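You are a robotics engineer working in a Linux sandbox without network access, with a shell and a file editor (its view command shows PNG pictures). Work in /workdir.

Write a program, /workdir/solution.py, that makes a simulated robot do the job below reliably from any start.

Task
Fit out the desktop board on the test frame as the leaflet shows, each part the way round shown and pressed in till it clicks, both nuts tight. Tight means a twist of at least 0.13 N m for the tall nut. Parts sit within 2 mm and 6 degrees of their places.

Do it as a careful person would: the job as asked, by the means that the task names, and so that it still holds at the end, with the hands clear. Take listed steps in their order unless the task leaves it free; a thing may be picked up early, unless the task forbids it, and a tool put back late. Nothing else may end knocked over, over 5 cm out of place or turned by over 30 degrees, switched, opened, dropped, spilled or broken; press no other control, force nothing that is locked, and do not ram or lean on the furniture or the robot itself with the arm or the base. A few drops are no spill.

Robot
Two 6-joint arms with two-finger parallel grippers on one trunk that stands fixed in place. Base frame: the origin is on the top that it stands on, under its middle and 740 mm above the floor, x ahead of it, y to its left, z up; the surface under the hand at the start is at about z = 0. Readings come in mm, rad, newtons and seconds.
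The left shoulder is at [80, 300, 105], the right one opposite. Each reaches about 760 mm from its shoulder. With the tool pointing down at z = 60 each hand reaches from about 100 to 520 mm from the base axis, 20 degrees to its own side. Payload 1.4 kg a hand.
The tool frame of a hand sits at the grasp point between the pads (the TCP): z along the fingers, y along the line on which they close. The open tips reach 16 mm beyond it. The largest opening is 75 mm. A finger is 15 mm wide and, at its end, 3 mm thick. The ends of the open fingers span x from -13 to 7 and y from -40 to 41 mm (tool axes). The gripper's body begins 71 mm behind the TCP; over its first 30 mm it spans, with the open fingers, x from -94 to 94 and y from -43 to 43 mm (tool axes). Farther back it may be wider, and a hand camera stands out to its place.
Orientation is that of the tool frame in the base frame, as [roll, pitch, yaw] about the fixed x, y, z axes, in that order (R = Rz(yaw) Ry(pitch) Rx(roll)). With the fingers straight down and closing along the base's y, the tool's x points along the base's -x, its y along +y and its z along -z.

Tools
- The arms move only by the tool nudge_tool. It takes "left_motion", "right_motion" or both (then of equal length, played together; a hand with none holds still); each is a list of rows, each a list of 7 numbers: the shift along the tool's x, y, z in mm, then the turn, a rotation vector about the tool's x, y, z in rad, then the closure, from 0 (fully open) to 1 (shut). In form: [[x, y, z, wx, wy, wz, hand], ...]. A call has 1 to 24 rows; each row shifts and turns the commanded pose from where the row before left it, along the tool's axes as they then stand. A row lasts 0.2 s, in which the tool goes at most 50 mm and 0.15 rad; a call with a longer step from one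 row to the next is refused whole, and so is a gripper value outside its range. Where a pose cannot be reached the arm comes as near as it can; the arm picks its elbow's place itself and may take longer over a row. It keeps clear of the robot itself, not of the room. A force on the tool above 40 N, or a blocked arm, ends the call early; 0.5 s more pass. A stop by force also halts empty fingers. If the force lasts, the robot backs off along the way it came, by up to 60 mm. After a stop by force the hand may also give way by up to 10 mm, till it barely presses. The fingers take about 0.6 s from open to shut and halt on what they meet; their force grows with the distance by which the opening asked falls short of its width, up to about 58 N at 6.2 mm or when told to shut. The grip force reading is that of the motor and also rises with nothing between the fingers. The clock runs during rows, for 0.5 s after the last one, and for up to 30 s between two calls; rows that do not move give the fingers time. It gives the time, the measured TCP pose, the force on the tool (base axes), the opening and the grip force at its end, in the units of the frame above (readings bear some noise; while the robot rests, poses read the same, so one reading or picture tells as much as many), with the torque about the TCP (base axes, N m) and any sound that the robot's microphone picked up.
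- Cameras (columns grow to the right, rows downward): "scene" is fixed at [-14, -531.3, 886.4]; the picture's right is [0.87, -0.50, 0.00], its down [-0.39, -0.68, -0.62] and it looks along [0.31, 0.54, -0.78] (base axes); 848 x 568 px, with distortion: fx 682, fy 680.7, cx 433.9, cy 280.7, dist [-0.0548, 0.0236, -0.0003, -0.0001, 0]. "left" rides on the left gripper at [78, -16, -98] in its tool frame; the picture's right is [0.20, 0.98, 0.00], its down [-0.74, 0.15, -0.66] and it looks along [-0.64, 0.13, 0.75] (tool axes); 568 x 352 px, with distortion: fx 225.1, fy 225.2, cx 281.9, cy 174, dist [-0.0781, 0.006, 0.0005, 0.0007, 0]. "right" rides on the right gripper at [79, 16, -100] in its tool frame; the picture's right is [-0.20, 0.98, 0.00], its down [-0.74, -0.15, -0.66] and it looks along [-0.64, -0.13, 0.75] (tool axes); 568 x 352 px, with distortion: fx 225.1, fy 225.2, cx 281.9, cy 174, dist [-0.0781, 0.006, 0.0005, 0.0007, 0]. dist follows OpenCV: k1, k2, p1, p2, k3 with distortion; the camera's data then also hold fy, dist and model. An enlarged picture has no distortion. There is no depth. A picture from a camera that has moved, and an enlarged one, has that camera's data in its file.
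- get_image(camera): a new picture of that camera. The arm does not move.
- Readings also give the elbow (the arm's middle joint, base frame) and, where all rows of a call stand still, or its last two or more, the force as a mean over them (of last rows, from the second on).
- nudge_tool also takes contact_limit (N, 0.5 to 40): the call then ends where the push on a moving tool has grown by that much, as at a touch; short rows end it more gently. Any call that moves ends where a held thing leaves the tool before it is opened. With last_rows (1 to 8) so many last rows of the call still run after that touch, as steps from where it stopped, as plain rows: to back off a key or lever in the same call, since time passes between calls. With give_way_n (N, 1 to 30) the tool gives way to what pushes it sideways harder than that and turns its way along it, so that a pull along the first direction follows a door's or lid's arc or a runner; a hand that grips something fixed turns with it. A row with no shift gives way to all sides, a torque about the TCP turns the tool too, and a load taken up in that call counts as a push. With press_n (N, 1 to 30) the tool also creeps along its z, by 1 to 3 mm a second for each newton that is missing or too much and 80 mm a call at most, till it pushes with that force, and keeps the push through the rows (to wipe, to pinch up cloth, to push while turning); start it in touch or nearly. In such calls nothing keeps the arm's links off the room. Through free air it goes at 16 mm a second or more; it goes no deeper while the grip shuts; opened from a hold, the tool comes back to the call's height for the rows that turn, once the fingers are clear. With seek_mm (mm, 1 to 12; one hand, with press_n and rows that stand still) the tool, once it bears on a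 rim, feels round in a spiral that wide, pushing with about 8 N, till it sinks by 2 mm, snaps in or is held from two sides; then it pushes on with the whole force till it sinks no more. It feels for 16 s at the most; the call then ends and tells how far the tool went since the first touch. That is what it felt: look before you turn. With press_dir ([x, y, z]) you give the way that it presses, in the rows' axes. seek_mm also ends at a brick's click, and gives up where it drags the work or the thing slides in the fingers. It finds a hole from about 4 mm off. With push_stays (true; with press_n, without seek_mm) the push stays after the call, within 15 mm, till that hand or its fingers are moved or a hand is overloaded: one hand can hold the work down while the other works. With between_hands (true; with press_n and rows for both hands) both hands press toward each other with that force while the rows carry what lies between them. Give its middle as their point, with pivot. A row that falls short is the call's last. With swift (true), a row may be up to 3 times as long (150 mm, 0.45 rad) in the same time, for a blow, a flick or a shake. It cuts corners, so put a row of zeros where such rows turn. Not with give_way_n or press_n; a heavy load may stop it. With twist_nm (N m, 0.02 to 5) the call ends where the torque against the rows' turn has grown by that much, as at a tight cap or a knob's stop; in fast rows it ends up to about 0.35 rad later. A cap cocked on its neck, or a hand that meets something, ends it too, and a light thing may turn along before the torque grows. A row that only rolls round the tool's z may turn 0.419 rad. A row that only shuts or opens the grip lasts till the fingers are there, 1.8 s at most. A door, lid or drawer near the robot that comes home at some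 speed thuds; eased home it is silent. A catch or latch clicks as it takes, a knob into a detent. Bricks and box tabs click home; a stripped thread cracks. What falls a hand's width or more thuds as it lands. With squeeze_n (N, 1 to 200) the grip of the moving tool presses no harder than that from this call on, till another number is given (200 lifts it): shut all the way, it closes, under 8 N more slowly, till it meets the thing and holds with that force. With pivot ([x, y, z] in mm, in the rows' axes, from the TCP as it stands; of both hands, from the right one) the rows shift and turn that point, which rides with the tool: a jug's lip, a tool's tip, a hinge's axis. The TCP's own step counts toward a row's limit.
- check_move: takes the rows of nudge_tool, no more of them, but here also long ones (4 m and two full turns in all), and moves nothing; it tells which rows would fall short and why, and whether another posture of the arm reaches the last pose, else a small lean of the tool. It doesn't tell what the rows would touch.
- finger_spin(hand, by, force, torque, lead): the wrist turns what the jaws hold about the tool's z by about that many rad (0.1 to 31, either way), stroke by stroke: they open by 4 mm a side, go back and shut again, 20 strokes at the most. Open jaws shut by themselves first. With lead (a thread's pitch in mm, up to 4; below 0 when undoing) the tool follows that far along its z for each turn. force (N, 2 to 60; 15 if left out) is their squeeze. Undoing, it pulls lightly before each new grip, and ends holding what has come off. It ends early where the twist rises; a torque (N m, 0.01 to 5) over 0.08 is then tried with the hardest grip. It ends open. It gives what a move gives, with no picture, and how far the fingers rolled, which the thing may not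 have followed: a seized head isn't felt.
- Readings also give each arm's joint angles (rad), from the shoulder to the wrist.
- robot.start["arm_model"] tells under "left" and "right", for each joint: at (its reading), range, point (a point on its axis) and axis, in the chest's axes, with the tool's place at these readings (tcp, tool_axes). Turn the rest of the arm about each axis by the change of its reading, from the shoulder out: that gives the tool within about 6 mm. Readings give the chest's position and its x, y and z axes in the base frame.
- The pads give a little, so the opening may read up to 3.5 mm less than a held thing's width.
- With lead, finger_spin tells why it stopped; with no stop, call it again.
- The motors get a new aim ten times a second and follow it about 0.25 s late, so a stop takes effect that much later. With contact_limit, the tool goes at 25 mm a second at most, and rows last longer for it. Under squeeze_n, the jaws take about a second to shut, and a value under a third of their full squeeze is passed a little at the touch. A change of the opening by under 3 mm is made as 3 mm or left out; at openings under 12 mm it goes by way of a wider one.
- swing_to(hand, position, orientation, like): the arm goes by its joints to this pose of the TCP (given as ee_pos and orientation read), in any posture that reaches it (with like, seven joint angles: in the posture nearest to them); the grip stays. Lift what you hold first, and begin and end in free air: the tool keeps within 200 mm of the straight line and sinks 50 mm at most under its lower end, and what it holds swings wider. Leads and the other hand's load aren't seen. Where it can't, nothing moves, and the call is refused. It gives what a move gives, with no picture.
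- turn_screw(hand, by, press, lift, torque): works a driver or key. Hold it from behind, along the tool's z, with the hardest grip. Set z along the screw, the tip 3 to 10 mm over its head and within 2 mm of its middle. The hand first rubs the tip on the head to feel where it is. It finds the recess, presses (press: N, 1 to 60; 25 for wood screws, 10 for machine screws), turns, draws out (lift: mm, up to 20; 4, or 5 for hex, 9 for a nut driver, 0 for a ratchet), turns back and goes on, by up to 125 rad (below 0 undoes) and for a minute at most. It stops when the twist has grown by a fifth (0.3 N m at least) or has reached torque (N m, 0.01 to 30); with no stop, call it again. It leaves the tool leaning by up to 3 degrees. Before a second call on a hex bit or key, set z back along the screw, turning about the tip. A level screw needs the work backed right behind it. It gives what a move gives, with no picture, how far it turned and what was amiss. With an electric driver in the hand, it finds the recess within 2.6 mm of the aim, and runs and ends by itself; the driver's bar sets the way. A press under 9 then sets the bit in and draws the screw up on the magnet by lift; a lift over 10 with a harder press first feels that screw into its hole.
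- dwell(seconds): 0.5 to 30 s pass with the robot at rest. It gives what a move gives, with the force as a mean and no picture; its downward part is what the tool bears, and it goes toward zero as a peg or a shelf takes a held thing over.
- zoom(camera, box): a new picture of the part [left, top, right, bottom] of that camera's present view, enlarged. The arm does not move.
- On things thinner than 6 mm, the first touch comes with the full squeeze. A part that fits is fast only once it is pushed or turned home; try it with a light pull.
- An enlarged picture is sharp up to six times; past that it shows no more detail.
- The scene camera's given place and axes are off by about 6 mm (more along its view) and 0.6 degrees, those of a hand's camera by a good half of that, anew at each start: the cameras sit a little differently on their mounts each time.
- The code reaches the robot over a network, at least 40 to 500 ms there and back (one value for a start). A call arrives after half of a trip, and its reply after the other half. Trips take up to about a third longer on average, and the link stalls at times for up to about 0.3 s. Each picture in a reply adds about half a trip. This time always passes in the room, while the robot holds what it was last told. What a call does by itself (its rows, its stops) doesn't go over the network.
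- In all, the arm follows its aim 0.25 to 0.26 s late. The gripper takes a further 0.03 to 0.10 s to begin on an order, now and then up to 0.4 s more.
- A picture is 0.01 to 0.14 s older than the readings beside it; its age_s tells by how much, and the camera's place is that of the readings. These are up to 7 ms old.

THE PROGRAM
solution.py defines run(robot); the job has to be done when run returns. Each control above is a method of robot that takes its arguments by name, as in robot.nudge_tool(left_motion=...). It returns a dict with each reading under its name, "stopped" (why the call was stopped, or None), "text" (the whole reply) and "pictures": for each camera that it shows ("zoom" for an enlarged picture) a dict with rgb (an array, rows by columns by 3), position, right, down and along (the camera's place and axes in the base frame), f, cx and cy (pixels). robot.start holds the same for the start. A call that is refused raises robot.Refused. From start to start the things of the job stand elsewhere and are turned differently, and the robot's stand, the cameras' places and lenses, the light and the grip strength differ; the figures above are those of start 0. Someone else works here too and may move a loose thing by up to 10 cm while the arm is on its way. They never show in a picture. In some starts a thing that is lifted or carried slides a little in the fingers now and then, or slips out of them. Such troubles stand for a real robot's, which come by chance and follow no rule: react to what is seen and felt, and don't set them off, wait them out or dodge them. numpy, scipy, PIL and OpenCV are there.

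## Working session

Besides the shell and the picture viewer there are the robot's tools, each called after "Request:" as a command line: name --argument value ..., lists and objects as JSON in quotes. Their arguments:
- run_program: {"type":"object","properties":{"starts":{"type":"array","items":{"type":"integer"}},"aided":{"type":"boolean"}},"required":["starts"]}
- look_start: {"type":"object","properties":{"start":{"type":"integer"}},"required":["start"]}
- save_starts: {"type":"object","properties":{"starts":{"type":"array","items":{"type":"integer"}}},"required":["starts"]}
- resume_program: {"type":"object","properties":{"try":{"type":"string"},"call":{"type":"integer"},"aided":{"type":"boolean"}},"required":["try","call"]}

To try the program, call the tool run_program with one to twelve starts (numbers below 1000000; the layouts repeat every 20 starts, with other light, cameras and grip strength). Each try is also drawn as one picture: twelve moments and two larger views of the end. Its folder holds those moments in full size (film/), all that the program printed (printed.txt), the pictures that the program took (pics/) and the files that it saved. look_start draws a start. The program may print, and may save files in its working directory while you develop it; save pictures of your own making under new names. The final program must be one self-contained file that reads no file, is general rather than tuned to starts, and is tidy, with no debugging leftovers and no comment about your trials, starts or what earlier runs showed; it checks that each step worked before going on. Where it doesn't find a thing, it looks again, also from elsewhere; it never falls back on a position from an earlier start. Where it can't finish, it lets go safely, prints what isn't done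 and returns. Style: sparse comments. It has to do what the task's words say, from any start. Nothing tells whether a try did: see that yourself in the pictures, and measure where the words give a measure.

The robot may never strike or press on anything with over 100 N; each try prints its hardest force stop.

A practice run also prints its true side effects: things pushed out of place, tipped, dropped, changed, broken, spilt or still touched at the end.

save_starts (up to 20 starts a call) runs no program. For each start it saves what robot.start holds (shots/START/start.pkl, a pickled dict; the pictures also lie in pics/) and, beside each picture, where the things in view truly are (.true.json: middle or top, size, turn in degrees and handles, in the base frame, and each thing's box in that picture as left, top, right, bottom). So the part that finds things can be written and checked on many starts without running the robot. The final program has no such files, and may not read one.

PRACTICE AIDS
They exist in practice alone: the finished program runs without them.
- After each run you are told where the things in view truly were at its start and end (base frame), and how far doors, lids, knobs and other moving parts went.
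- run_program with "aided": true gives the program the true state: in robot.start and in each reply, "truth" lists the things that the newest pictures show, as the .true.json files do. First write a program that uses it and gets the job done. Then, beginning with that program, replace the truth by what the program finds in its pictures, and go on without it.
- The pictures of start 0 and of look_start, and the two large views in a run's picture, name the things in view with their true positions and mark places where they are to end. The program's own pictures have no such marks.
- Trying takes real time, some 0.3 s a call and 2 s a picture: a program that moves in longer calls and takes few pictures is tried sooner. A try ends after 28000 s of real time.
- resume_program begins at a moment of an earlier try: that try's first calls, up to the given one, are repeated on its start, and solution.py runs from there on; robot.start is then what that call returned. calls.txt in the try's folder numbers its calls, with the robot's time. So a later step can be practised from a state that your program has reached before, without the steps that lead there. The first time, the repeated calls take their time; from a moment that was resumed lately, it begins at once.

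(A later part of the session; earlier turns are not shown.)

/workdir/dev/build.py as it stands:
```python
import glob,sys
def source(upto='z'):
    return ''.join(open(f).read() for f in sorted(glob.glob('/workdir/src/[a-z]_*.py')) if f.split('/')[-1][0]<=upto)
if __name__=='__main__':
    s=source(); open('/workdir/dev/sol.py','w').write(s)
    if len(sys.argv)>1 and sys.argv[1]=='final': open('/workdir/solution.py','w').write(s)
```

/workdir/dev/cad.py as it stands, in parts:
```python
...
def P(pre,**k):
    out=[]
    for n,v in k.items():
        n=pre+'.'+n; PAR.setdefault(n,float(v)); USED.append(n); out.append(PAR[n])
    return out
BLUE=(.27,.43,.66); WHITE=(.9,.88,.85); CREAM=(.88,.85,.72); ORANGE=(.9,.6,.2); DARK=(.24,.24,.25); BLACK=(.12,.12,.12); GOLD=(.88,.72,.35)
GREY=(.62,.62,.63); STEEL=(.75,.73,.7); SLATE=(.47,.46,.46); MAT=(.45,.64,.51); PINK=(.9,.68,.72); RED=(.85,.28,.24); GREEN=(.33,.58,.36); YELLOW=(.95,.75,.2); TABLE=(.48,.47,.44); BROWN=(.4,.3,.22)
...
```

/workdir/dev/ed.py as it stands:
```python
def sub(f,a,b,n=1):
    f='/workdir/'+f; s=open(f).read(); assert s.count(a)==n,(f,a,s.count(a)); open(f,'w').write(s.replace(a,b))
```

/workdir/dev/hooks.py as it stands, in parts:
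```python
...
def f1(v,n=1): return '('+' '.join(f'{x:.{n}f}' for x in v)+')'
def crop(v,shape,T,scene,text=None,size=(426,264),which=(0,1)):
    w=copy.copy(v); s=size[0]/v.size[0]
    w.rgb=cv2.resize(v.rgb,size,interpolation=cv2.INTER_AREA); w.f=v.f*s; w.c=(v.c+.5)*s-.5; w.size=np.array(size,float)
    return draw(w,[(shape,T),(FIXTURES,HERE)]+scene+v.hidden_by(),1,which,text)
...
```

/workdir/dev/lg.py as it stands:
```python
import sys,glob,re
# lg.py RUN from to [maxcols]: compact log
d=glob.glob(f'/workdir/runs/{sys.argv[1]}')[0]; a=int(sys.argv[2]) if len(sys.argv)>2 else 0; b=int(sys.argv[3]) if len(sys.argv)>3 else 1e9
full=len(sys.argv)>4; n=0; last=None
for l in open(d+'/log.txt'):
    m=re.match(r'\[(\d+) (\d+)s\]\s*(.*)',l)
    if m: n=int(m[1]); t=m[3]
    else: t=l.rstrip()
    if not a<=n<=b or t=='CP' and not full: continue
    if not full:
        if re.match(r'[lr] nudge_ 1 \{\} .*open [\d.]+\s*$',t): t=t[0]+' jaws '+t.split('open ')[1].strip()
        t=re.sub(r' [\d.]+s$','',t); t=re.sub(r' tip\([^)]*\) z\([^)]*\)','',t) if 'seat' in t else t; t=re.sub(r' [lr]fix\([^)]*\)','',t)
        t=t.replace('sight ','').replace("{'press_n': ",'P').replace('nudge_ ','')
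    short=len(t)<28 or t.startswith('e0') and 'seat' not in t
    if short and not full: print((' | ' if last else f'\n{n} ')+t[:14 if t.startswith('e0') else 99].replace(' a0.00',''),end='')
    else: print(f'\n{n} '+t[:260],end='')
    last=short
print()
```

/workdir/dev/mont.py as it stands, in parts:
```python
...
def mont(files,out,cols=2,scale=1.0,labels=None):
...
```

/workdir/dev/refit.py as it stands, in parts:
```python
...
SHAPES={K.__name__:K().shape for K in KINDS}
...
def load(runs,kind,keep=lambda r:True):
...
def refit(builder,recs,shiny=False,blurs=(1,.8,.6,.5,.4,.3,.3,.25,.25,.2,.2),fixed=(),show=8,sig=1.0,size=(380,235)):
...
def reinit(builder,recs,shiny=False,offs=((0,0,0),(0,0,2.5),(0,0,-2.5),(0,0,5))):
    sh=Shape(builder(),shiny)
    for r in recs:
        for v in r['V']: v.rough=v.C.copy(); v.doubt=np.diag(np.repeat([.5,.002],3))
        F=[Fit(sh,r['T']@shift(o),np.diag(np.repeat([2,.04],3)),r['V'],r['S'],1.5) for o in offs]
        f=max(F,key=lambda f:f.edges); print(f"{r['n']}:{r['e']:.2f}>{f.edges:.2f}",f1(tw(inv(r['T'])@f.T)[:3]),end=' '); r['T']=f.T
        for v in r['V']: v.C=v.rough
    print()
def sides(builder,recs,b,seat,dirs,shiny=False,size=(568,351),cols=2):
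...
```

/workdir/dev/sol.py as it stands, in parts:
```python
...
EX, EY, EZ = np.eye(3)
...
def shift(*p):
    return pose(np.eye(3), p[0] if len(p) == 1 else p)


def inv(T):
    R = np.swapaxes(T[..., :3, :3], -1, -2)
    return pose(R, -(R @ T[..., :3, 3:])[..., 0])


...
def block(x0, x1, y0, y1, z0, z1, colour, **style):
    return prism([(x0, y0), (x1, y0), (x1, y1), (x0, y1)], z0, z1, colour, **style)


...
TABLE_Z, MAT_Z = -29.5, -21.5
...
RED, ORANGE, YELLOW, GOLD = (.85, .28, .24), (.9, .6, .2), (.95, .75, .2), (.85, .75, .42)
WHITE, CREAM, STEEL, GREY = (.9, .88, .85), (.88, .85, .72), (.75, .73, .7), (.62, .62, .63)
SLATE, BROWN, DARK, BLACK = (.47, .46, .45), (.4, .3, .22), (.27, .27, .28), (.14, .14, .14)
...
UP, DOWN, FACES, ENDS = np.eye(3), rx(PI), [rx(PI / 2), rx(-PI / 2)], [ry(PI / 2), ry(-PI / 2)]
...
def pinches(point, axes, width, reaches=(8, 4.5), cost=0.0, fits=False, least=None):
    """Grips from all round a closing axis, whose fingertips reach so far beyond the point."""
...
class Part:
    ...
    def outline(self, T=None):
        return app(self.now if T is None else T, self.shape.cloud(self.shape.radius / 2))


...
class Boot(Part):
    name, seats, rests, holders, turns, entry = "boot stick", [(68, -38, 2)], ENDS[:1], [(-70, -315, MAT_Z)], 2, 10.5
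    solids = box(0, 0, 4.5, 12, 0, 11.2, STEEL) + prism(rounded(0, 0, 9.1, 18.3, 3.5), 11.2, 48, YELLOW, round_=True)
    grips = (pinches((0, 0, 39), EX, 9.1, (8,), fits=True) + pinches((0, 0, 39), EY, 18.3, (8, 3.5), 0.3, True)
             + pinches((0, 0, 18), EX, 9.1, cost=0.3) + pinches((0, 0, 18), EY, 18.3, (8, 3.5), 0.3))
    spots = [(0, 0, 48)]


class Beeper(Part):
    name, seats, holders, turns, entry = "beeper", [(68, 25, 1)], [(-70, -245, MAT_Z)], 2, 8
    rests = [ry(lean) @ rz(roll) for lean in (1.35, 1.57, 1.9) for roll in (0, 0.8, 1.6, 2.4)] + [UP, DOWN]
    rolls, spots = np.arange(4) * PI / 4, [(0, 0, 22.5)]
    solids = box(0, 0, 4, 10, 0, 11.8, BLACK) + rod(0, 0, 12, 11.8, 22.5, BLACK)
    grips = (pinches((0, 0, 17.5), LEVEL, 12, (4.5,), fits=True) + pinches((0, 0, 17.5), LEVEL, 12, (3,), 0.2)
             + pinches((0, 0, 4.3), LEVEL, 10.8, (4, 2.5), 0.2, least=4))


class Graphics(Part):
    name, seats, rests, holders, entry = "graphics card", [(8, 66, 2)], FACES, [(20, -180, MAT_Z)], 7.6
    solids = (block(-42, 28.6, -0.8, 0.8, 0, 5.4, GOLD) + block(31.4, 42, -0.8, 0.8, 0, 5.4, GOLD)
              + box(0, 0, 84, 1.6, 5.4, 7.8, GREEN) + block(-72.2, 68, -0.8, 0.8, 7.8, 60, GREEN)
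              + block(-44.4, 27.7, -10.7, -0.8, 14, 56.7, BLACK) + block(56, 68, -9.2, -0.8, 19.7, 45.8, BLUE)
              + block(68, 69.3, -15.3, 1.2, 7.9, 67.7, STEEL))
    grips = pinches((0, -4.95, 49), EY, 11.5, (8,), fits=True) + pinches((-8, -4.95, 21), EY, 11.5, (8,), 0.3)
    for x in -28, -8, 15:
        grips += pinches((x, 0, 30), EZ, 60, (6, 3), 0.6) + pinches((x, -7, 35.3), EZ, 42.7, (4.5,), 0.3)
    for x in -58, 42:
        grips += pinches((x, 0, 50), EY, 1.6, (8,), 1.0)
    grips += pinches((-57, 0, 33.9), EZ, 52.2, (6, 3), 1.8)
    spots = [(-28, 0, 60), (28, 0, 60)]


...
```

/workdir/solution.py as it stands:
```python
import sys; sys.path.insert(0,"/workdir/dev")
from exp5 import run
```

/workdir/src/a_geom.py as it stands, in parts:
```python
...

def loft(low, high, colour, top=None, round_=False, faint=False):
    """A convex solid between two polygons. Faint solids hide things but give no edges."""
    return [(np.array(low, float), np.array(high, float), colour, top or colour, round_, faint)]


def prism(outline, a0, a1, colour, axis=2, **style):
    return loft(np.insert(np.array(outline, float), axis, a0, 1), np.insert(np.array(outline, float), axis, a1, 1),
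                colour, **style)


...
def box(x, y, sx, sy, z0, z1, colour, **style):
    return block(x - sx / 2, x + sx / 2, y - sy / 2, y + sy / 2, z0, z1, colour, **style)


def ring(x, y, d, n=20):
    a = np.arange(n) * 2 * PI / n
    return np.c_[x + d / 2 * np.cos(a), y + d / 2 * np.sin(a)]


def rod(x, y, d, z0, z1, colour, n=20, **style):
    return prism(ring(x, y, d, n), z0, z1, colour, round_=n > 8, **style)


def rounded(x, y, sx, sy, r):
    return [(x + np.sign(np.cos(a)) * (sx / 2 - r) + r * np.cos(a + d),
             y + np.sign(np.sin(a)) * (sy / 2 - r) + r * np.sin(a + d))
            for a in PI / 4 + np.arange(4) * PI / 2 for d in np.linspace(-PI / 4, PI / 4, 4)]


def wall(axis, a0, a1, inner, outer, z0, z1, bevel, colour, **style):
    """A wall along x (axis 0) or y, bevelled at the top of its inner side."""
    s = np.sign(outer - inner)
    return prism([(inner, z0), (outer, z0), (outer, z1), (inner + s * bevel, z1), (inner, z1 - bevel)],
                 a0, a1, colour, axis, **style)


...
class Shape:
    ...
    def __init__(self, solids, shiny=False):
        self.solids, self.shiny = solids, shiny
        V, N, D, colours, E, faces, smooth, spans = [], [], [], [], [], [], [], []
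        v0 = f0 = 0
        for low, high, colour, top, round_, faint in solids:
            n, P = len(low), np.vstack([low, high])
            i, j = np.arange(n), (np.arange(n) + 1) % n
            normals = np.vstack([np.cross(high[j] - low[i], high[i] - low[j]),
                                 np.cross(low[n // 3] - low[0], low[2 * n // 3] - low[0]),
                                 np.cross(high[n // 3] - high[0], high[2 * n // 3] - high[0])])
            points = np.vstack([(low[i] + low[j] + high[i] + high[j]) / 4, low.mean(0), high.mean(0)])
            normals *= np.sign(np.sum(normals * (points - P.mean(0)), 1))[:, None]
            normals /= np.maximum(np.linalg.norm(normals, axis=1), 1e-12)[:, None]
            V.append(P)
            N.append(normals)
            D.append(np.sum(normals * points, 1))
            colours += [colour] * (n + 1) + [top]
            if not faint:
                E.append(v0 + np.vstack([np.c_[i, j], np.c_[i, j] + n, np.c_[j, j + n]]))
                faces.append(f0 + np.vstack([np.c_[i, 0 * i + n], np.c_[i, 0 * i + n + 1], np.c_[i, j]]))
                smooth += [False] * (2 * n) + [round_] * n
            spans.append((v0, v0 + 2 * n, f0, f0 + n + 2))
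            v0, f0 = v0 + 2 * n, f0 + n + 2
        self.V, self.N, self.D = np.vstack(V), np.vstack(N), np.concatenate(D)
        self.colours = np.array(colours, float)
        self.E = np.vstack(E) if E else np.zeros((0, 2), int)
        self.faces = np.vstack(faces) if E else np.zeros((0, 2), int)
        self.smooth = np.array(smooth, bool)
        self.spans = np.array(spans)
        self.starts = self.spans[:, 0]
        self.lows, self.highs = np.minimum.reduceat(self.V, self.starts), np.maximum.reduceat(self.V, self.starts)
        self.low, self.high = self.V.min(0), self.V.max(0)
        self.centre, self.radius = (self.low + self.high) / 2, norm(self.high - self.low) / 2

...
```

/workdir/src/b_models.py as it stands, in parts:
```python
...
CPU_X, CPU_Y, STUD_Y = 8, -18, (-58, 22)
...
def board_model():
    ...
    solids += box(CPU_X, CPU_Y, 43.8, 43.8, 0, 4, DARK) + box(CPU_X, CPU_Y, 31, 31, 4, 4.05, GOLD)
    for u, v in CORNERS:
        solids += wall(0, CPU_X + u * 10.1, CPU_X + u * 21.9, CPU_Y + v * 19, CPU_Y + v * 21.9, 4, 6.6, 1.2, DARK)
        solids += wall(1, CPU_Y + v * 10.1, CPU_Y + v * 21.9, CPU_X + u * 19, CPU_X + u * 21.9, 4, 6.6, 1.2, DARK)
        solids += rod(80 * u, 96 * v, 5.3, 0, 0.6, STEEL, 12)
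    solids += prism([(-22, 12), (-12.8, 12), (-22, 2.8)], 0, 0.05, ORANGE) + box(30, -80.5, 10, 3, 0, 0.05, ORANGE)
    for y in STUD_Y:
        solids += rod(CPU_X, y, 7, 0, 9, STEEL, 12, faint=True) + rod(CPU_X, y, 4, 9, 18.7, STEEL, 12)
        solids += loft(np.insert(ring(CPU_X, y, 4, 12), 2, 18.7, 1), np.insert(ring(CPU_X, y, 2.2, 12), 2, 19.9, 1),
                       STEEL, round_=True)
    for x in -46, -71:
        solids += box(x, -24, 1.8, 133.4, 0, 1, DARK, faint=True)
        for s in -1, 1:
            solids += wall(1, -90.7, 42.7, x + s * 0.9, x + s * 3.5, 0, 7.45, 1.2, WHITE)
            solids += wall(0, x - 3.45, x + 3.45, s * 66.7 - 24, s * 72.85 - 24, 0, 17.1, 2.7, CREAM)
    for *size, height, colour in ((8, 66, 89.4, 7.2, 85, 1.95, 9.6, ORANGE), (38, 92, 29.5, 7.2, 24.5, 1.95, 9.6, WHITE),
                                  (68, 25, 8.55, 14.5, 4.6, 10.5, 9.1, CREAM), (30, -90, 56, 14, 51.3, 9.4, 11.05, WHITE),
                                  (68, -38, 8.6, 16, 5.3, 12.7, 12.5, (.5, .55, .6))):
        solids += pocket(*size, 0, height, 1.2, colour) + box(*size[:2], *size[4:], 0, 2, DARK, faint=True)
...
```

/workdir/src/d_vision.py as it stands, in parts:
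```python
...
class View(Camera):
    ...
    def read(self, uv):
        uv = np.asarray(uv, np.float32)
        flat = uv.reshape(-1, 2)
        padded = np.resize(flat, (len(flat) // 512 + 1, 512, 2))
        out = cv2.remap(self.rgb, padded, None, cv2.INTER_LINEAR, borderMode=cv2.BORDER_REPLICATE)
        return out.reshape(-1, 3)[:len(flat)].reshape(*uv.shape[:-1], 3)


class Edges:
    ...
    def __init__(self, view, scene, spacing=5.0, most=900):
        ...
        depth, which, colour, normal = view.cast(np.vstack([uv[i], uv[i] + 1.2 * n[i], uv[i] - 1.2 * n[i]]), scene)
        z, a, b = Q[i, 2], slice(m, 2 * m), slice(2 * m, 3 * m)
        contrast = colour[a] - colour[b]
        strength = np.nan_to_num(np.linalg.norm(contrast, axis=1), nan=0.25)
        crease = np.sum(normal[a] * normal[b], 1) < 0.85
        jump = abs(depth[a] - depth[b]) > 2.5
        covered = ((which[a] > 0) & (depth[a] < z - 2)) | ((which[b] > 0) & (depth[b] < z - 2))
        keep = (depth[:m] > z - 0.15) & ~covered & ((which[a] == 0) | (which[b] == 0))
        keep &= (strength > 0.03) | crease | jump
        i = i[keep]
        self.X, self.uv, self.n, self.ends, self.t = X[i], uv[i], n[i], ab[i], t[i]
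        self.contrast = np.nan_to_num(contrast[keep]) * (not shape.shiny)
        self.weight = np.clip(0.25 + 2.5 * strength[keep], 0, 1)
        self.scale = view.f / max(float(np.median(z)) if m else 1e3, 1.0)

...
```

View /tmp/a.png

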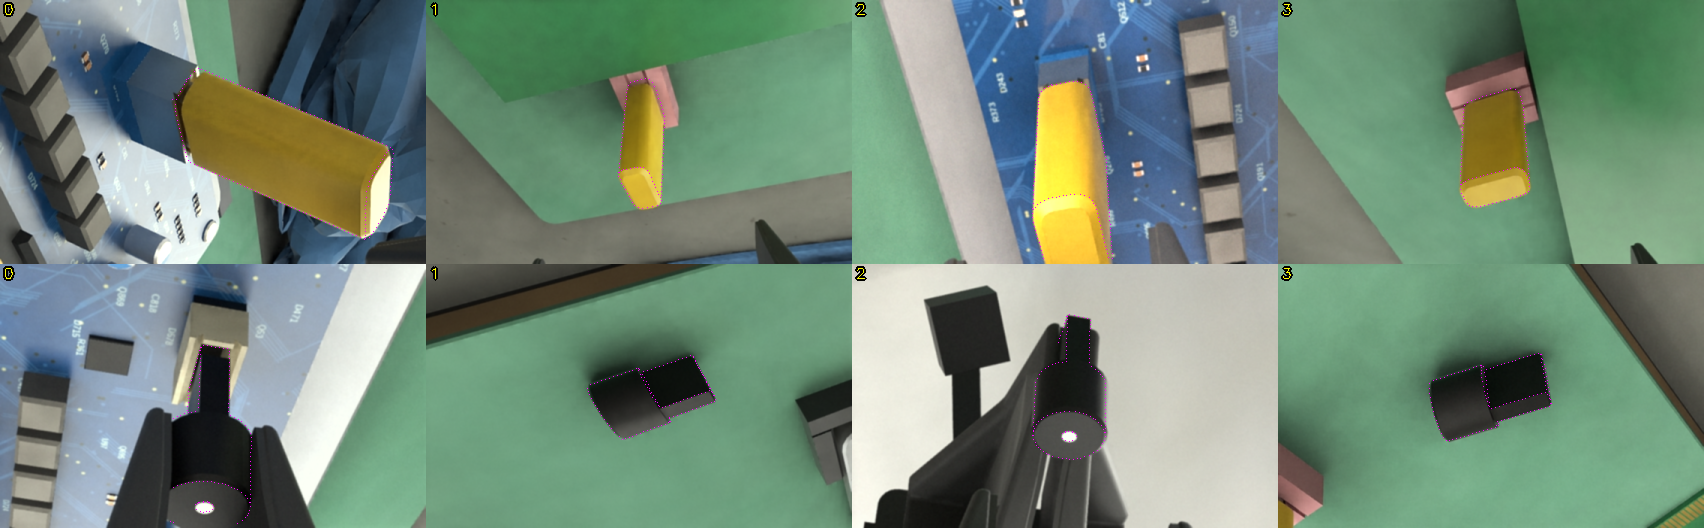

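```bash
cd /workdir && python3 - <<'E'
import sys; sys.path.insert(0,'dev')
from ed import sub
sub('src/a_geom.py','''def loft(low, high, colour, top=None, round_=False, faint=False):
    """A convex solid between two polygons. Faint solids hide things but give no edges."""
    return [(np.array(low, float), np.array(high, float), colour, top or colour, round_, faint)]
''','''def loft(low, high, colour, top=None, round_=False, faint=False, soft=False):
    """A convex solid between two polygons. Faint solids hide things but give no edges, soft ones only their outline."""
    return [(np.array(low, float), np.array(high, float), colour, top or colour, round_, faint, soft)]
''')
sub('src/a_geom.py','''def wall(axis,''','''def pill(sx, sy, z0, z1, r, colour):
    """A block with all edges rounded."""
    insets = [(r * (1 - np.cos(a)), r * (1 - np.sin(a))) for a in (1.3, 0.7, 0)]
    levels = [(i, z0 + h) for i, h in insets] + [(i, z1 - h) for i, h in insets[::-1]]
    cuts = [np.insert(rounded(0, 0, sx - 2 * i, sy - 2 * i, r - i), 2, z, 1) for i, z in levels]
    return sum((loft(a, b, colour, round_=True, soft=True) for a, b in zip(cuts, cuts[1:])), [])


def wall(axis,''')
sub('src/a_geom.py','''        V, N, D, colours, E, faces, smooth, spans = [], [], [], [], [], [], [], []
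''','''        V, N, D, colours, E, faces, smooth, softs, spans = ([] for _ in range(9))
''')
sub('src/a_geom.py',"for low, high, colour, top, round_, faint in solids:","for low, high, colour, top, round_, faint, soft in solids:")
sub('src/a_geom.py','''                smooth += [False] * (2 * n) + [round_] * n
''','''                smooth += [False] * (2 * n) + [round_] * n
                softs += [soft] * (3 * n)
''')
sub('src/a_geom.py',"self.smooth = np.array(smooth, bool)","self.smooth, self.soft = np.array(smooth, bool), np.array(softs, bool)")
sub('src/d_vision.py','''        keep &= (strength > 0.03) | crease | jump
''','''        keep &= jump | ((strength > 0.03) | crease) & ~(shape.soft[e[k[i]]] & (which[a] == which[b]))
''')
sub('src/c_parts.py',"rod(0, 0, 12, 11.8, 22.5, BLACK)","rod(0, 0, 12, 11.6, 22.5, BLACK) + rod(0, 0, 2.5, 22.5, 22.55, WHITE, 12)")
sub('src/c_parts.py',"box(0, 0, 4, 10, 0, 11.8, BLACK)","box(0, 0, 4, 9.9, 0, 11.6, BLACK)")
E
python3 dev/build.py
cat > /tmp/r2.py <<'E'
import sys; sys.path.insert(0,'/workdir/dev')
from refit import *
def boot():
    a,b,h,c,d,H,r=P('Boot4',px=4.5,py=12,h=10.6,sx=9,sy=18,H=48,r=2.7)
    return box(0,0,a,b,0,h+.1,STEEL)+pill(c,d,h,H,r,YELLOW)
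recs=load(['017'],'Boot'); print(len(recs)); recs=[r for k,r in enumerate(recs) if k%2==0 or len(r['V'])<3]
reinit(boot,recs,offs=((0,0,0),(0,0,-1.5)))
b=refit(boot,recs,show=0,blurs=(.8,.6,.5,.4,.3,.3,.25,.25,.2,.2,.2))
sides(boot,recs,b,(68,-38,2),[(0,1,.3),(1,0,.3),(0,0,1),(-1,1,.1)])
E
time python3 /tmp/r2.py
```

```text
27
62:0.80>0.63 (-1.7 1.0 3.6) 66:0.57>0.52 (-0.6 -3.0 4.1) 68:0.54>0.56 (-0.5 -3.3 3.5) 72:0.59>0.62 (-0.2 -1.1 1.8) 79:0.74>0.70 (-0.2 0.2 -0.9) 89:0.73>0.69 (-0.1 -0.2 -0.7) 99:0.68>0.68 (-0.3 -1.0 0.5) 109:0.70>0.73 (-0.1 -0.5 -1.2) 120:0.67>0.60 (-0.8 -0.9 1.9) 145:0.78>0.67 (-1.7 -0.3 2.6) 148:0.58>0.62 (-0.7 -1.7 2.6) 150:0.54>0.59 (-0.5 -3.0 2.4) 154:0.60>0.64 (-0.4 -1.6 2.9) 166:0.76>0.69 (-0.1 -0.1 -0.7) 176:0.76>0.69 (-0.2 -0.1 -0.6) 186:0.72>0.70 (-0.1 -0.9 0.3) 196:0.69>0.75 (-0.2 -0.3 -0.9) 207:0.67>0.57 (-2.6 1.6 3.2) 
0.8 0.428; 0.6 0.561; 0.5 0.632; 0.4 0.659; 0.3 0.678; 0.3 0.694; 0.25 0.699; 0.25 0.707; 0.2 0.705; 0.2 0.714; 0.2 0.713; 
Boot4: px=4.65 py=11.90 h=9.66 sx=8.95 sy=17.59 H=49.07 r=2.39 
79 (-1.8 0.3 18.4 0.1 0.5 -0.6) 89 (0.5 0.5 15.3 -0.1 -0.2 1.3) 99 (-0.1 0.2 6.9 -0.1 -0.7 2.3) 109 (0.2 -0.0 -0.3 -0.7 -1.7 2.8) 120 (-0.3 -0.8 1.4 -1.4 -0.8 1.2) 166 (1.2 0.9 13.3 0.6 -0.5 0.7) 176 (0.8 0.3 15.9 0.9 -0.4 1.4) 186 (-0.1 0.2 7.4 0.2 -0.7 1.9) 196 (0.0 0.1 -0.4 -0.1 -1.6 2.6) 207 (-0.8 -0.3 1.4 -1.3 -0.6 1.6) 
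real	0m10.754s
user	0m10.740s
sys	0m0.177s
```

View /tmp/a.png

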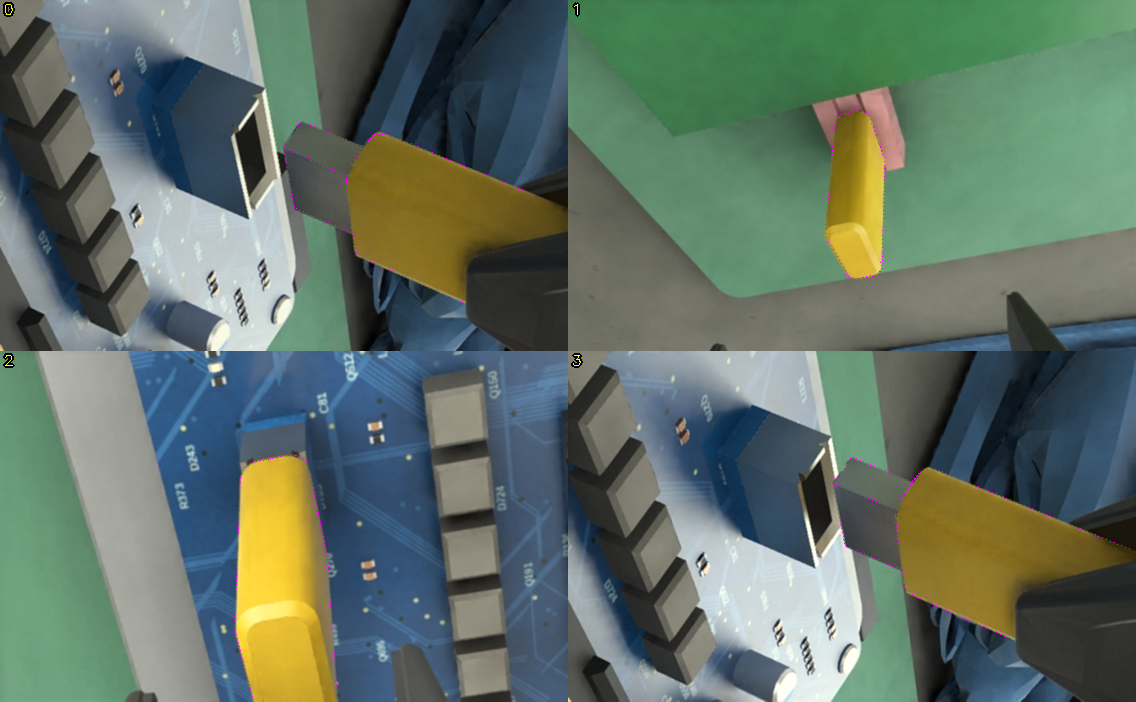

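```bash
cd /workdir && python3 - <<'E'
import sys,re; sys.path.insert(0,'dev')
from ed import sub
sub('src/a_geom.py','''def loft(low, high, colour, top=None, round_=False, faint=False, soft=False):
    """A convex solid between two polygons. Faint solids hide things but give no edges, soft ones only their outline."""
    return [(np.array(low, float), np.array(high, float), colour, top or colour, round_, faint, soft)]
''','''def loft(low, high, colour, top=None, round_=False, faint=False):
    """A convex solid between two polygons. Faint solids hide things but give no edges."""
    return [(np.array(low, float), np.array(high, float), colour, top or colour, round_, faint)]
''')
s=open('src/a_geom.py').read(); a=s.index('def pill('); b=s.index('def wall(')
s=s[:a]+'''def taper(low, high, z0, z1, colour):
    return loft(np.insert(low, 2, z0, 1), np.insert(high, 2, z1, 1), colour, round_=True)


'''+s[b:]; open('src/a_geom.py','w').write(s)
sub('src/a_geom.py','''        V, N, D, colours, E, faces, smooth, softs, spans = ([] for _ in range(9))
''','''        V, N, D, colours, E, faces, smooth, spans = [], [], [], [], [], [], [], []
''')
sub('src/a_geom.py',"for low, high, colour, top, round_, faint, soft in solids:","for low, high, colour, top, round_, faint in solids:")
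sub('src/a_geom.py','''                softs += [soft] * (3 * n)
''','')
sub('src/a_geom.py',"self.smooth, self.soft = np.array(smooth, bool), np.array(softs, bool)","self.smooth = np.array(smooth, bool)")
sub('src/d_vision.py','''        keep &= jump | ((strength > 0.03) | crease) & ~(shape.soft[e[k[i]]] & (which[a] == which[b]))
''','''        keep &= (strength > 0.03) | crease | jump
''')
sub('src/b_models.py','''        solids += loft(np.insert(ring(CPU_X, y, 4, 12), 2, 18.7, 1), np.insert(ring(CPU_X, y, 2.2, 12), 2, 19.9, 1),
                       STEEL, round_=True)
''','''        solids += taper(ring(CPU_X, y, 4, 12), ring(CPU_X, y, 2.2, 12), 18.7, 19.9, STEEL)
''')
E
python3 dev/build.py
cat > /tmp/r2.py <<'E'
import sys; sys.path.insert(0,'/workdir/dev')
from refit import *
def boot():
    a,b,h,c,d,H,r,t,i=P('Boot5',px=4.5,py=12,h=11,sx=9,sy=18,H=48,r=2.7,t=46.8,i=1.2)
    return box(0,0,a,b,0,h,STEEL)+prism(rounded(0,0,c,d,r),h,t,YELLOW,round_=True)+taper(rounded(0,0,c,d,r),rounded(0,0,c-2*i,d-2*i,r-i),t,H,YELLOW)
recs=load(['017'],'Boot'); print(len(recs)); recs=[r for k,r in enumerate(recs) if k%2==0 or len(r['V'])<3]
reinit(boot,recs,offs=((0,0,0),(0,0,-1.5)))
b=refit(boot,recs,show=0,blurs=(.8,.6,.5,.4,.3,.3,.25,.25,.2,.2,.2,.2))
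sides(boot,recs,b,(68,-38,2),[(0,1,.3),(1,0,.3),(0,0,1),(-1,0,.5)],size=(426,264),cols=4)
E
time python3 /tmp/r2.py
```

```text
27
62:0.80>0.81 (-0.7 -0.4 1.1) 66:0.57>0.73 (-0.1 -1.2 2.3) 68:0.54>0.69 (-0.5 -1.1 2.0) 72:0.59>0.51 (-0.1 0.2 -0.7) 79:0.74>0.80 (-0.0 0.2 -0.2) 89:0.73>0.80 (-0.1 0.1 0.0) 99:0.68>0.77 (0.0 0.0 -0.2) 109:0.70>0.78 (-0.1 -0.1 -0.3) 120:0.67>0.78 (-0.1 -0.4 1.0) 145:0.78>0.84 (-0.3 -0.3 0.9) 148:0.58>0.73 (-0.4 -1.0 1.8) 150:0.54>0.68 (-0.4 -1.1 1.6) 154:0.60>0.67 (-0.1 -0.3 0.5) 166:0.76>0.82 (0.1 0.2 -0.2) 176:0.76>0.82 (-0.0 0.3 -0.3) 186:0.72>0.81 (0.1 0.0 -0.0) 196:0.69>0.78 (-0.1 0.1 -0.1) 207:0.67>0.79 (-0.8 0.6 1.3) 
0.8 0.607; 0.6 0.644; 0.5 0.671; 0.4 0.691; 0.3 0.709; 0.3 0.739; 0.25 0.761; 0.25 0.785; 0.2 0.791; 0.2 0.793; 0.2 0.795; 0.2 0.796; 
Boot5: px=4.57 py=12.10 h=10.99 sx=9.03 sy=17.85 H=48.48 r=2.84 t=47.14 i=1.17 
79 (-1.5 0.1 18.4 -0.4 0.7 -1.3) 89 (0.7 0.4 15.4 -0.5 -0.0 0.6) 99 (0.1 0.3 6.5 -0.4 -0.6 1.7) 109 (0.2 0.3 0.0 -0.6 -1.5 2.1) 120 (-0.4 0.3 1.3 -0.8 -0.9 1.5) 166 (1.3 1.0 13.3 0.2 -0.3 0.3) 176 (1.0 0.3 15.7 0.3 -0.1 1.3) 186 (0.1 0.3 7.1 -0.4 -0.5 1.6) 196 (0.1 0.4 0.0 -0.6 -1.3 2.1) 207 (-0.9 0.6 1.4 -0.5 -0.7 1.8) 
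real	0m9.485s
user	0m9.429s
sys	0m0.216s
```

```bash
cd /workdir && python3 - <<'E'
import sys; sys.path.insert(0,'dev')
from ed import sub
sub('src/c_parts.py','''    solids = box(0, 0, 4.5, 12, 0, 11.2, STEEL) + prism(rounded(0, 0, 9.1, 18.3, 3.5), 11.2, 48, YELLOW, round_=True)
    grips = (pinches((0, 0, 39), EX, 9.1, (8,), fits=True) + pinches((0, 0, 39), EY, 18.3, (8, 3.5), 0.3, True)
             + pinches((0, 0, 18), EX, 9.1, cost=0.3) + pinches((0, 0, 18), EY, 18.3, (8, 3.5), 0.3))
''','''    solids = (box(0, 0, 4.55, 12.1, 0, 11, STEEL) + prism(rounded(0, 0, 9, 17.9, 2.85), 11, 47, YELLOW, round_=True)
              + taper(rounded(0, 0, 9, 17.9, 2.85), rounded(0, 0, 6.7, 15.6, 1.7), 47, 48.3, YELLOW))
    grips = (pinches((0, 0, 39), EX, 9, (8,), fits=True) + pinches((0, 0, 39), EY, 18, (8, 3.5), 0.3, True)
             + pinches((0, 0, 18), EX, 9, cost=0.3) + pinches((0, 0, 18), EY, 18, (8, 3.5), 0.3))
''')
E
python3 dev/build.py; python3 dev/lg.py 017_start4 160 215 | cut -c1-150 | tail -22;  python3 dev/lg.py 017_start17 95 122 | cut -c1-150
```

```text
161 e0.77 a0.82 c0.67 seat(-0.8 -0.1 18.5 -0.9 0.3 -1.4)
166 e0.76 a0.83 c0.66 seat(1.3 0.6 13.7 -0.3 -0.2 -0.4)
171 e0.73 a0.83 c0.63 seat(-0.6 -1.6 12.2 0.5 0.1 -0.3)
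176 e0.76 a0.82 c0.66 seat(1.1 -0.1 16.2 0.1 0.0 0.1)
181 e0.72 a0.82 c0.63 seat(-0.0 -0.1 11.7 0.4 0.2 0.0)
182 r 8 P6} tip (68.4 -39.5 38.3) F (3 3 6) open 7.9  
186 e0.72 a0.83 c0.61 seat(0.1 0.1 7.4 -0.0 -0.4 0.3)
187 r 8 P12} tip (68.3 -39.7 36.3) F (0 2 11) open 7.9  
191 e0.71 a0.83 c0.63 seat(0.1 0.0 5.3 -0.2 -0.8 0.5)
192 r 8 P20} tip (67.2 -38.8 31.7) F (-1 1 18) open 7.9  {'heard': 'snap'}
196 e0.69 a0.83 c0.72 seat(0.2 0.1 0.2 -0.5 -1.4 1.3)
197 r 6 P1} tip (68.6 -38.9 34.5) F (-5 -2 5) open 7.9  
201 e0.67 a0.82 c0.71 seat(0.2 -0.1 0.2 -0.9 -0.8 1.0)
202 r jaws 25.0
207 e0.67 a0.83 c0.76 seat(0.2 -0.2 0.1 -1.2 -1.0 1.3)

95 r 8 P6} tip (68.4 -38.6 37.5) F (3 2 6) open 8.0  
99 e0.68 a0.80 c0.68 seat(0.2 0.2 6.8 0.2 -0.7 0.3)
100 r 8 P12} tip (68.3 -38.7 35.7) F (2 3 12) open 8.0  
104 e0.66 a0.80 c0.67 seat(0.2 0.2 5.6 0.1 -1.2 0.6)
105 r 8 P20} tip (67.8 -38.5 31.6) F (0 2 18) open 8.0  {'heard': 'snap'}
109 e0.70 a0.81 c0.75 seat(0.2 0.4 0.4 -0.2 -1.6 1.6)
110 r 6 P1} tip (68.3 -37.8 34.4) F (-3 -1 6) open 8.0  
114 e0.70 a0.80 c0.74 seat(0.2 0.3 0.4 -0.7 -1.0 1.5)
115 r jaws 25.0
120 e0.67 a0.81 c0.78 seat(0.2 0.0 0.2 -1.1 -1.1 1.5)
```

```bash
cd /workdir && cat > /tmp/r2.py <<'E'
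import sys; sys.path.insert(0,'/workdir/dev')
from refit import *
recs=load(['017_start4'],'Boot',lambda r:r['n'] in(201,207)); sh=SHAPES['Boot']; T=[]
for r in recs:
    for v in r['V']: v.doubt=np.diag(np.repeat([.4+.6*2.5,.002+.003*2.5],3))
    f=Fit(sh,r['T'],np.diag(np.repeat([1,.02],3)),r['V'],r['S'],2.5,True,None,.2); print(f.edges,tw(shift(-68,38,-2)@f.T))
    T+=[crop(v,sh,f.T,r['S'],size=(568,351)) for v in r['V'][1::2]]
mont(T,'/tmp/a.png',2,1)
E
time python3 /tmp/r2.py
```

```text
0.7274825991361255 [ 0.02  0.25  0.47 -0.89 -0.86  2.15]
0.8027316292256262 [ 0.04  0.09  0.96 -0.73 -0.79  1.45]
real	0m2.882s
user	0m2.870s
sys	0m0.083s
```

View /tmp/a.png

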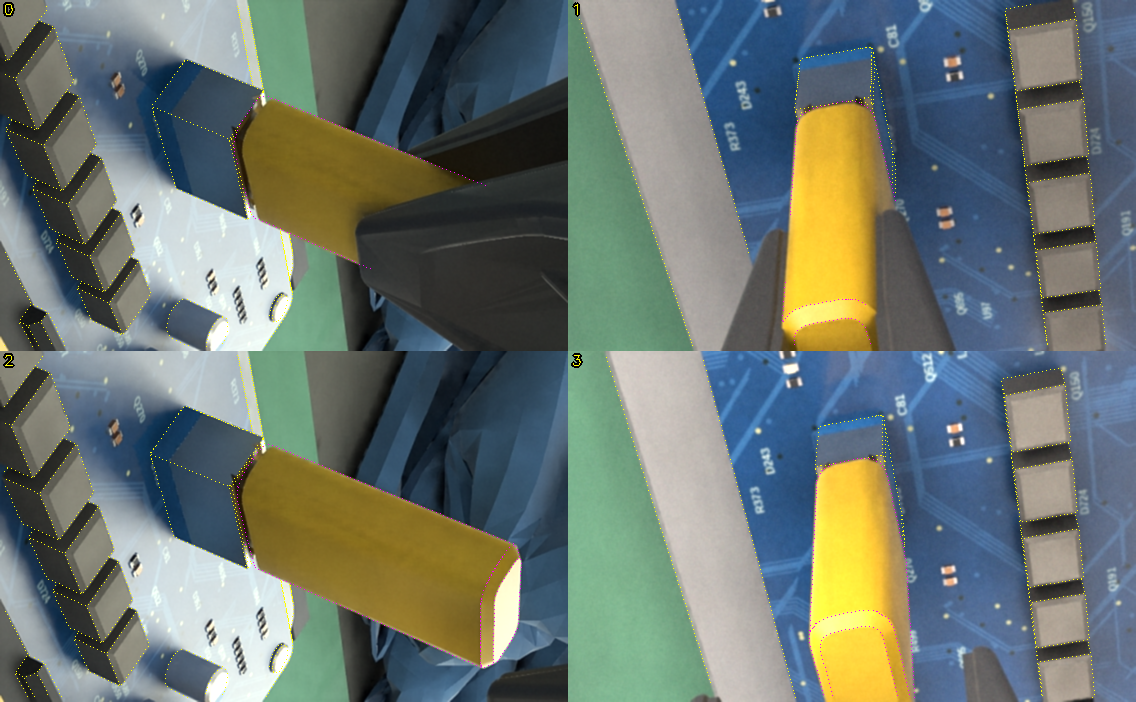

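```bash
cd /workdir && cat > /tmp/r2.py <<'E'
import sys; sys.path.insert(0,'/workdir/dev')
from refit import *
B=(.8,.6,.5,.4,.3,.3,.25,.25,.2,.2,.2)
def pr(recs,b,seat):
    for i,r in enumerate(recs):
        v=tw(inv(shift(seat))@b[i][1])
        if len(r['V'])>2 and v[2]<4: print(r['n'],f1(v),end=' ')
    print()
def boot():
    a,b,h,c,d,H,r,t,i=P('Boot6',px=4.5,py=12,h=10.5,sx=9,sy=18,H=48,r=2.85,t=1.25,i=1.2)
    o,n=rounded(0,0,c,d,r),rounded(0,0,c-2*i,d-2*i,r-i)
    return box(0,0,a,b,0,h,STEEL)+taper(n,o,h,h+t,YELLOW)+prism(o,h+t,H-t,YELLOW,round_=True)+taper(o,n,H-t,H,YELLOW)
recs=load(['017'],'Boot')[::2]; pr(recs,refit(boot,recs,show=0,blurs=B),(68,-38,2))
def gfx():
    t,l,h,g,x0,x1,H,n0,n1=P('Gfx3',t=1.6,l=84,h=7.8,g=5.4,x0=-72.2,x1=68,H=60,n0=28.6,n1=31.4)
    a,b,c,d,e=P('Gfx3',sx0=-44.4,sx1=27.7,sz0=14,sz1=56.7,sy=10.7); y0,y1,z0,z1,w=P('Gfx3',y0=-15.3,y1=1.2,z0=7.9,z1=67.7,w=1.3)
    p0,pz0,pz1,py=P('Gfx3',px0=56,pz0=19.7,pz1=45.8,py=9.2)
    return (block(-l/2,n0,-t/2,t/2,0,g,GOLD)+block(n1,l/2,-t/2,t/2,0,g,GOLD)+box(0,0,l,t,g,h,GREEN)+block(x0,x1,-t/2,t/2,h,H,GREEN)+block(a,b,-e,-t/2,c,d,BLACK)
      +block(x1,x1+w,y0,y1,z0,z1,STEEL)+block(p0,x1,-py,-t/2,pz0,pz1,BLUE))
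recs=load(['017'],'Graphics')[::2]; pr(recs,refit(gfx,recs,show=0,blurs=B),(8,66,2))
def fan():
    a,r,h,D,d=P('Fan3',s=50,r=3.2,h=15,D=46.8,d=18.7)
    return prism(rounded(0,0,a,a,r),0,h,BLACK,round_=True)+rod(0,0,D,h,h+.03,BLACK,28)+rod(0,0,d,h,h+.06,RED)
recs=load(['017'],'Fan'); b=refit(fan,recs,show=0,blurs=B); pr(recs,b,(8,-18,38.2))
sides(fan,recs[-3:],{i:b[len(recs)-3+i] for i in range(3)},None,[(0,1,.3),(1,0,.3),(0,0,1),(-1,0,.3)])
def cooler():
    a,h,w,l,z0,z1,d=P('Cool3',s=54,h=30.2,tw=16.2,tl=47,t0=1,t1=3.2,hole=4.9)
    S=box(0,0,a,a,0,h,STEEL,top=GREY)+box(0,0,w,2*l,z0,z1,STEEL)
    o,t,cl,c1=P('Cool3',o=26.9,ct=1.6,cl=8.6,c1=34)
    for u in(-1,1):
        S+=rod(0,u*40,d,z1,z1+.05,DARK,12)
        for v in(-1,1): S+=block(u*(o-cl),u*o,v*(o-t),v*o,h,c1,DARK)+block(u*(o-t),u*o,v*(o-cl),v*o,h,c1,DARK)
    return S
recs=load(['017'],'Cooler')[::2]; pr(recs,refit(cooler,recs,show=0,blurs=B),(8,-18,8))
E
time python3 /tmp/r2.py
```

```text
0.8 0.507; 0.6 0.637; 0.5 0.68; 0.4 0.717; 0.3 0.741; 0.3 0.761; 0.25 0.766; 0.25 0.77; 0.2 0.771; 0.2 0.775; 0.2 0.779; 
Boot6: px=4.58 py=12.04 h=9.82 sx=9.09 sy=17.90 H=47.97 r=2.92 t=1.27 i=1.21 
109 (0.0 -0.1 0.8 -0.9 -1.4 1.9) 120 (0.2 -0.4 1.2 -1.3 -1.0 1.2) 196 (0.1 0.0 0.8 -0.9 -1.3 1.9) 207 (0.2 -0.5 1.2 -1.0 -0.8 1.2) 
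0.8 0.755; 0.6 0.767; 0.5 0.776; 0.4 0.778; 0.3 0.78; 0.3 0.781; 0.25 0.782; 0.25 0.783; 0.2 0.782; 0.2 0.782; 0.2 0.782; 
Gfx3: t=1.54 l=83.90 h=7.92 g=5.46 x0=-72.04 x1=67.96 H=59.88 n0=28.62 n1=31.40 sx0=-44.62 sx1=27.98 sz0=14.43 sz1=56.79 sy=10.91 y0=-15.16 y1=1.58? z0=7.94 z1=67.73? w=1.30 px0=55.95 pz0=19.88 pz1=45.55 py=9.04 
197 (-0.2 -0.1 1.6 -0.0 -0.2 -0.0) 207 (-0.3 -0.1 1.4 -0.8 -0.7 0.2) 217 (-0.1 -0.0 0.5 -0.1 0.1 0.1) 171 (0.1 -0.2 1.4 -0.8 -0.8 0.1) 181 (-0.2 0.0 0.5 -0.2 -0.1 0.1) 192 (-0.1 0.1 0.5 -0.0 0.1 0.1) 
0.8 0.743; 0.6 0.682; 0.5 0.702; 0.4 0.704; 0.3 0.708; 0.3 0.717; 0.25 0.718; 0.25 0.728; 0.2 0.736; 0.2 0.751; 0.2 0.758; 
Fan3: s=49.93 r=3.00 h=15.01 D=50.08 d=19.18 
339 (0.5 -0.4 0.6 -0.5 -0.2 0.2) 344 (1.0 -0.6 0.4 -0.8 -0.6 0.2) 349 (1.0 -0.7 0.6 -0.7 -0.4 0.2) 355 (0.9 -0.8 1.3 0.0 -0.0 0.1) Traceback (most recent call last):
  File "/tmp/r2.py", line 25, in <module>
    sides(fan,recs[-3:],{i:b[len(recs)-3+i] for i in range(3)},None,[(0,1,.3),(1,0,.3),(0,0,1),(-1,0,.3)])
    ~~~~~^^^^^^^^^^^^^^^^^^^^^^^^^^^^^^^^^^^^^^^^^^^^^^^^^^^^^^^^^^^^^^^^^^^^^^^^^^^^^^^^^^^^^^^^^^^^^^^^^
  File "/workdir/dev/refit.py", line 54, in sides
    _,_,v,i=max(T,key=lambda t:t[0]@unit(d)+.02*t[1]); T=[t for t in T if t[2] is not v]
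            ~~~^^^^^^^^^^^^^^^^^^^^^^^^^^^^^^^^^^^^^^
ValueError: max() iterable argument is empty

real	0m18.922s
user	0m18.716s
sys	0m0.355s
```

```bash
cd /workdir && python3 - <<'E'
import sys; sys.path.insert(0,'dev')
from ed import sub
sub('src/c_parts.py','''    solids = (box(0, 0, 4.55, 12.1, 0, 11, STEEL) + prism(rounded(0, 0, 9, 17.9, 2.85), 11, 47, YELLOW, round_=True)
              + taper(rounded(0, 0, 9, 17.9, 2.85), rounded(0, 0, 6.7, 15.6, 1.7), 47, 48.3, YELLOW))
''','''    waist, cap = rounded(0, 0, 9, 18, 2.9), rounded(0, 0, 6.6, 15.6, 1.7)
    solids = (box(0, 0, 4.55, 12, 0, 9.9, STEEL) + taper(cap, waist, 9.9, 11.1, YELLOW)
              + taper(waist, waist, 11.1, 46.75, YELLOW) + taper(waist, cap, 46.75, 48, YELLOW))
''')
sub('src/c_parts.py','[(68, -38, 2)], ENDS[:1], [(-70, -315, MAT_Z)], 2, 10.5','[(68, -38, 3)], ENDS[:1], [(-70, -315, MAT_Z)], 2, 9.5')
sub('src/c_parts.py','[(8, 66, 2)], FACES, [(20, -180, MAT_Z)], 7.6','[(8, 66, 2.5)], FACES, [(20, -180, MAT_Z)], 7.1')
E
python3 dev/build.py
cat > /tmp/r2.py <<'E'
import sys; sys.path.insert(0,'/workdir/dev')
from refit import *
B=(.8,.6,.5,.4,.3,.3,.25,.25,.2,.2,.2)
def pr(recs,b,seat):
    for i,r in enumerate(recs):
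        v=tw(inv(shift(seat))@b[i][1])
        if len(r['V'])>2 and v[2]<4: print(r['n'],f1(v),end=' ')
    print()
def fan():
    a,r,h,D,d=P('Fan3',s=50,r=3.2,h=15,D=46.8,d=18.7)
    return prism(rounded(0,0,a,a,r),0,h,BLACK,round_=True)+rod(0,0,D,h,h+.03,BLACK,28)+rod(0,0,d,h,h+.06,RED)
recs=load(['017'],'Fan'); b=refit(fan,recs,show=0,blurs=B)
sides(fan,recs[-5:],{i:b[len(recs)-5+i] for i in range(5)},None,[(0,1,.3),(1,0,.3),(0,0,1),(-1,0,.3)])
def cooler():
    a,h,w,l,z0,z1,d=P('Cool3',s=54,h=30.2,tw=16.2,tl=47,t0=1,t1=3.2,hole=4.9)
    S=box(0,0,a,a,0,h,STEEL,top=GREY)+box(0,0,w,2*l,z0,z1,STEEL)
    o,t,cl,c1=P('Cool3',o=26.9,ct=1.6,cl=8.6,c1=34)
    for u in(-1,1):
        S+=rod(0,u*40,d,z1,z1+.05,DARK,12)
        for v in(-1,1): S+=block(u*(o-cl),u*o,v*(o-t),v*o,h,c1,DARK)+block(u*(o-t),u*o,v*(o-cl),v*o,h,c1,DARK)
    return S
recs=load(['017'],'Cooler')[::2]; pr(recs,refit(cooler,recs,show=0,blurs=B),(8,-18,8))
E
time python3 /tmp/r2.py
```

```text
0.8 0.743; 0.6 0.682; 0.5 0.702; 0.4 0.704; 0.3 0.708; 0.3 0.717; 0.25 0.718; 0.25 0.728; 0.2 0.736; 0.2 0.751; 0.2 0.758; 
Fan3: s=49.93 r=3.00 h=15.01 D=50.08 d=19.18 
0.8 0.789; 0.6 0.749; 0.5 0.786; 0.4 0.795; 0.3 0.801; 0.3 0.803; 0.25 0.803; 0.25 0.805; 0.2 0.805; 0.2 0.806; 0.2 0.806; 
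Cool3: s=53.99 h=30.05 tw=16.07 tl=46.99 t0=0.05 t1=3.07 hole=5.10 o=26.93 ct=1.47 cl=8.65 c1=33.98 
190 (0.1 0.3 0.4 0.4 -0.1 -0.0) 200 (0.4 0.2 0.4 0.3 -0.2 -0.0) 95 (0.4 -0.5 -0.3 -0.0 -0.7 0.2) 106 (0.4 -0.6 -0.4 -0.1 -0.1 0.2) 
real	0m12.207s
user	0m12.097s
sys	0m0.303s
```

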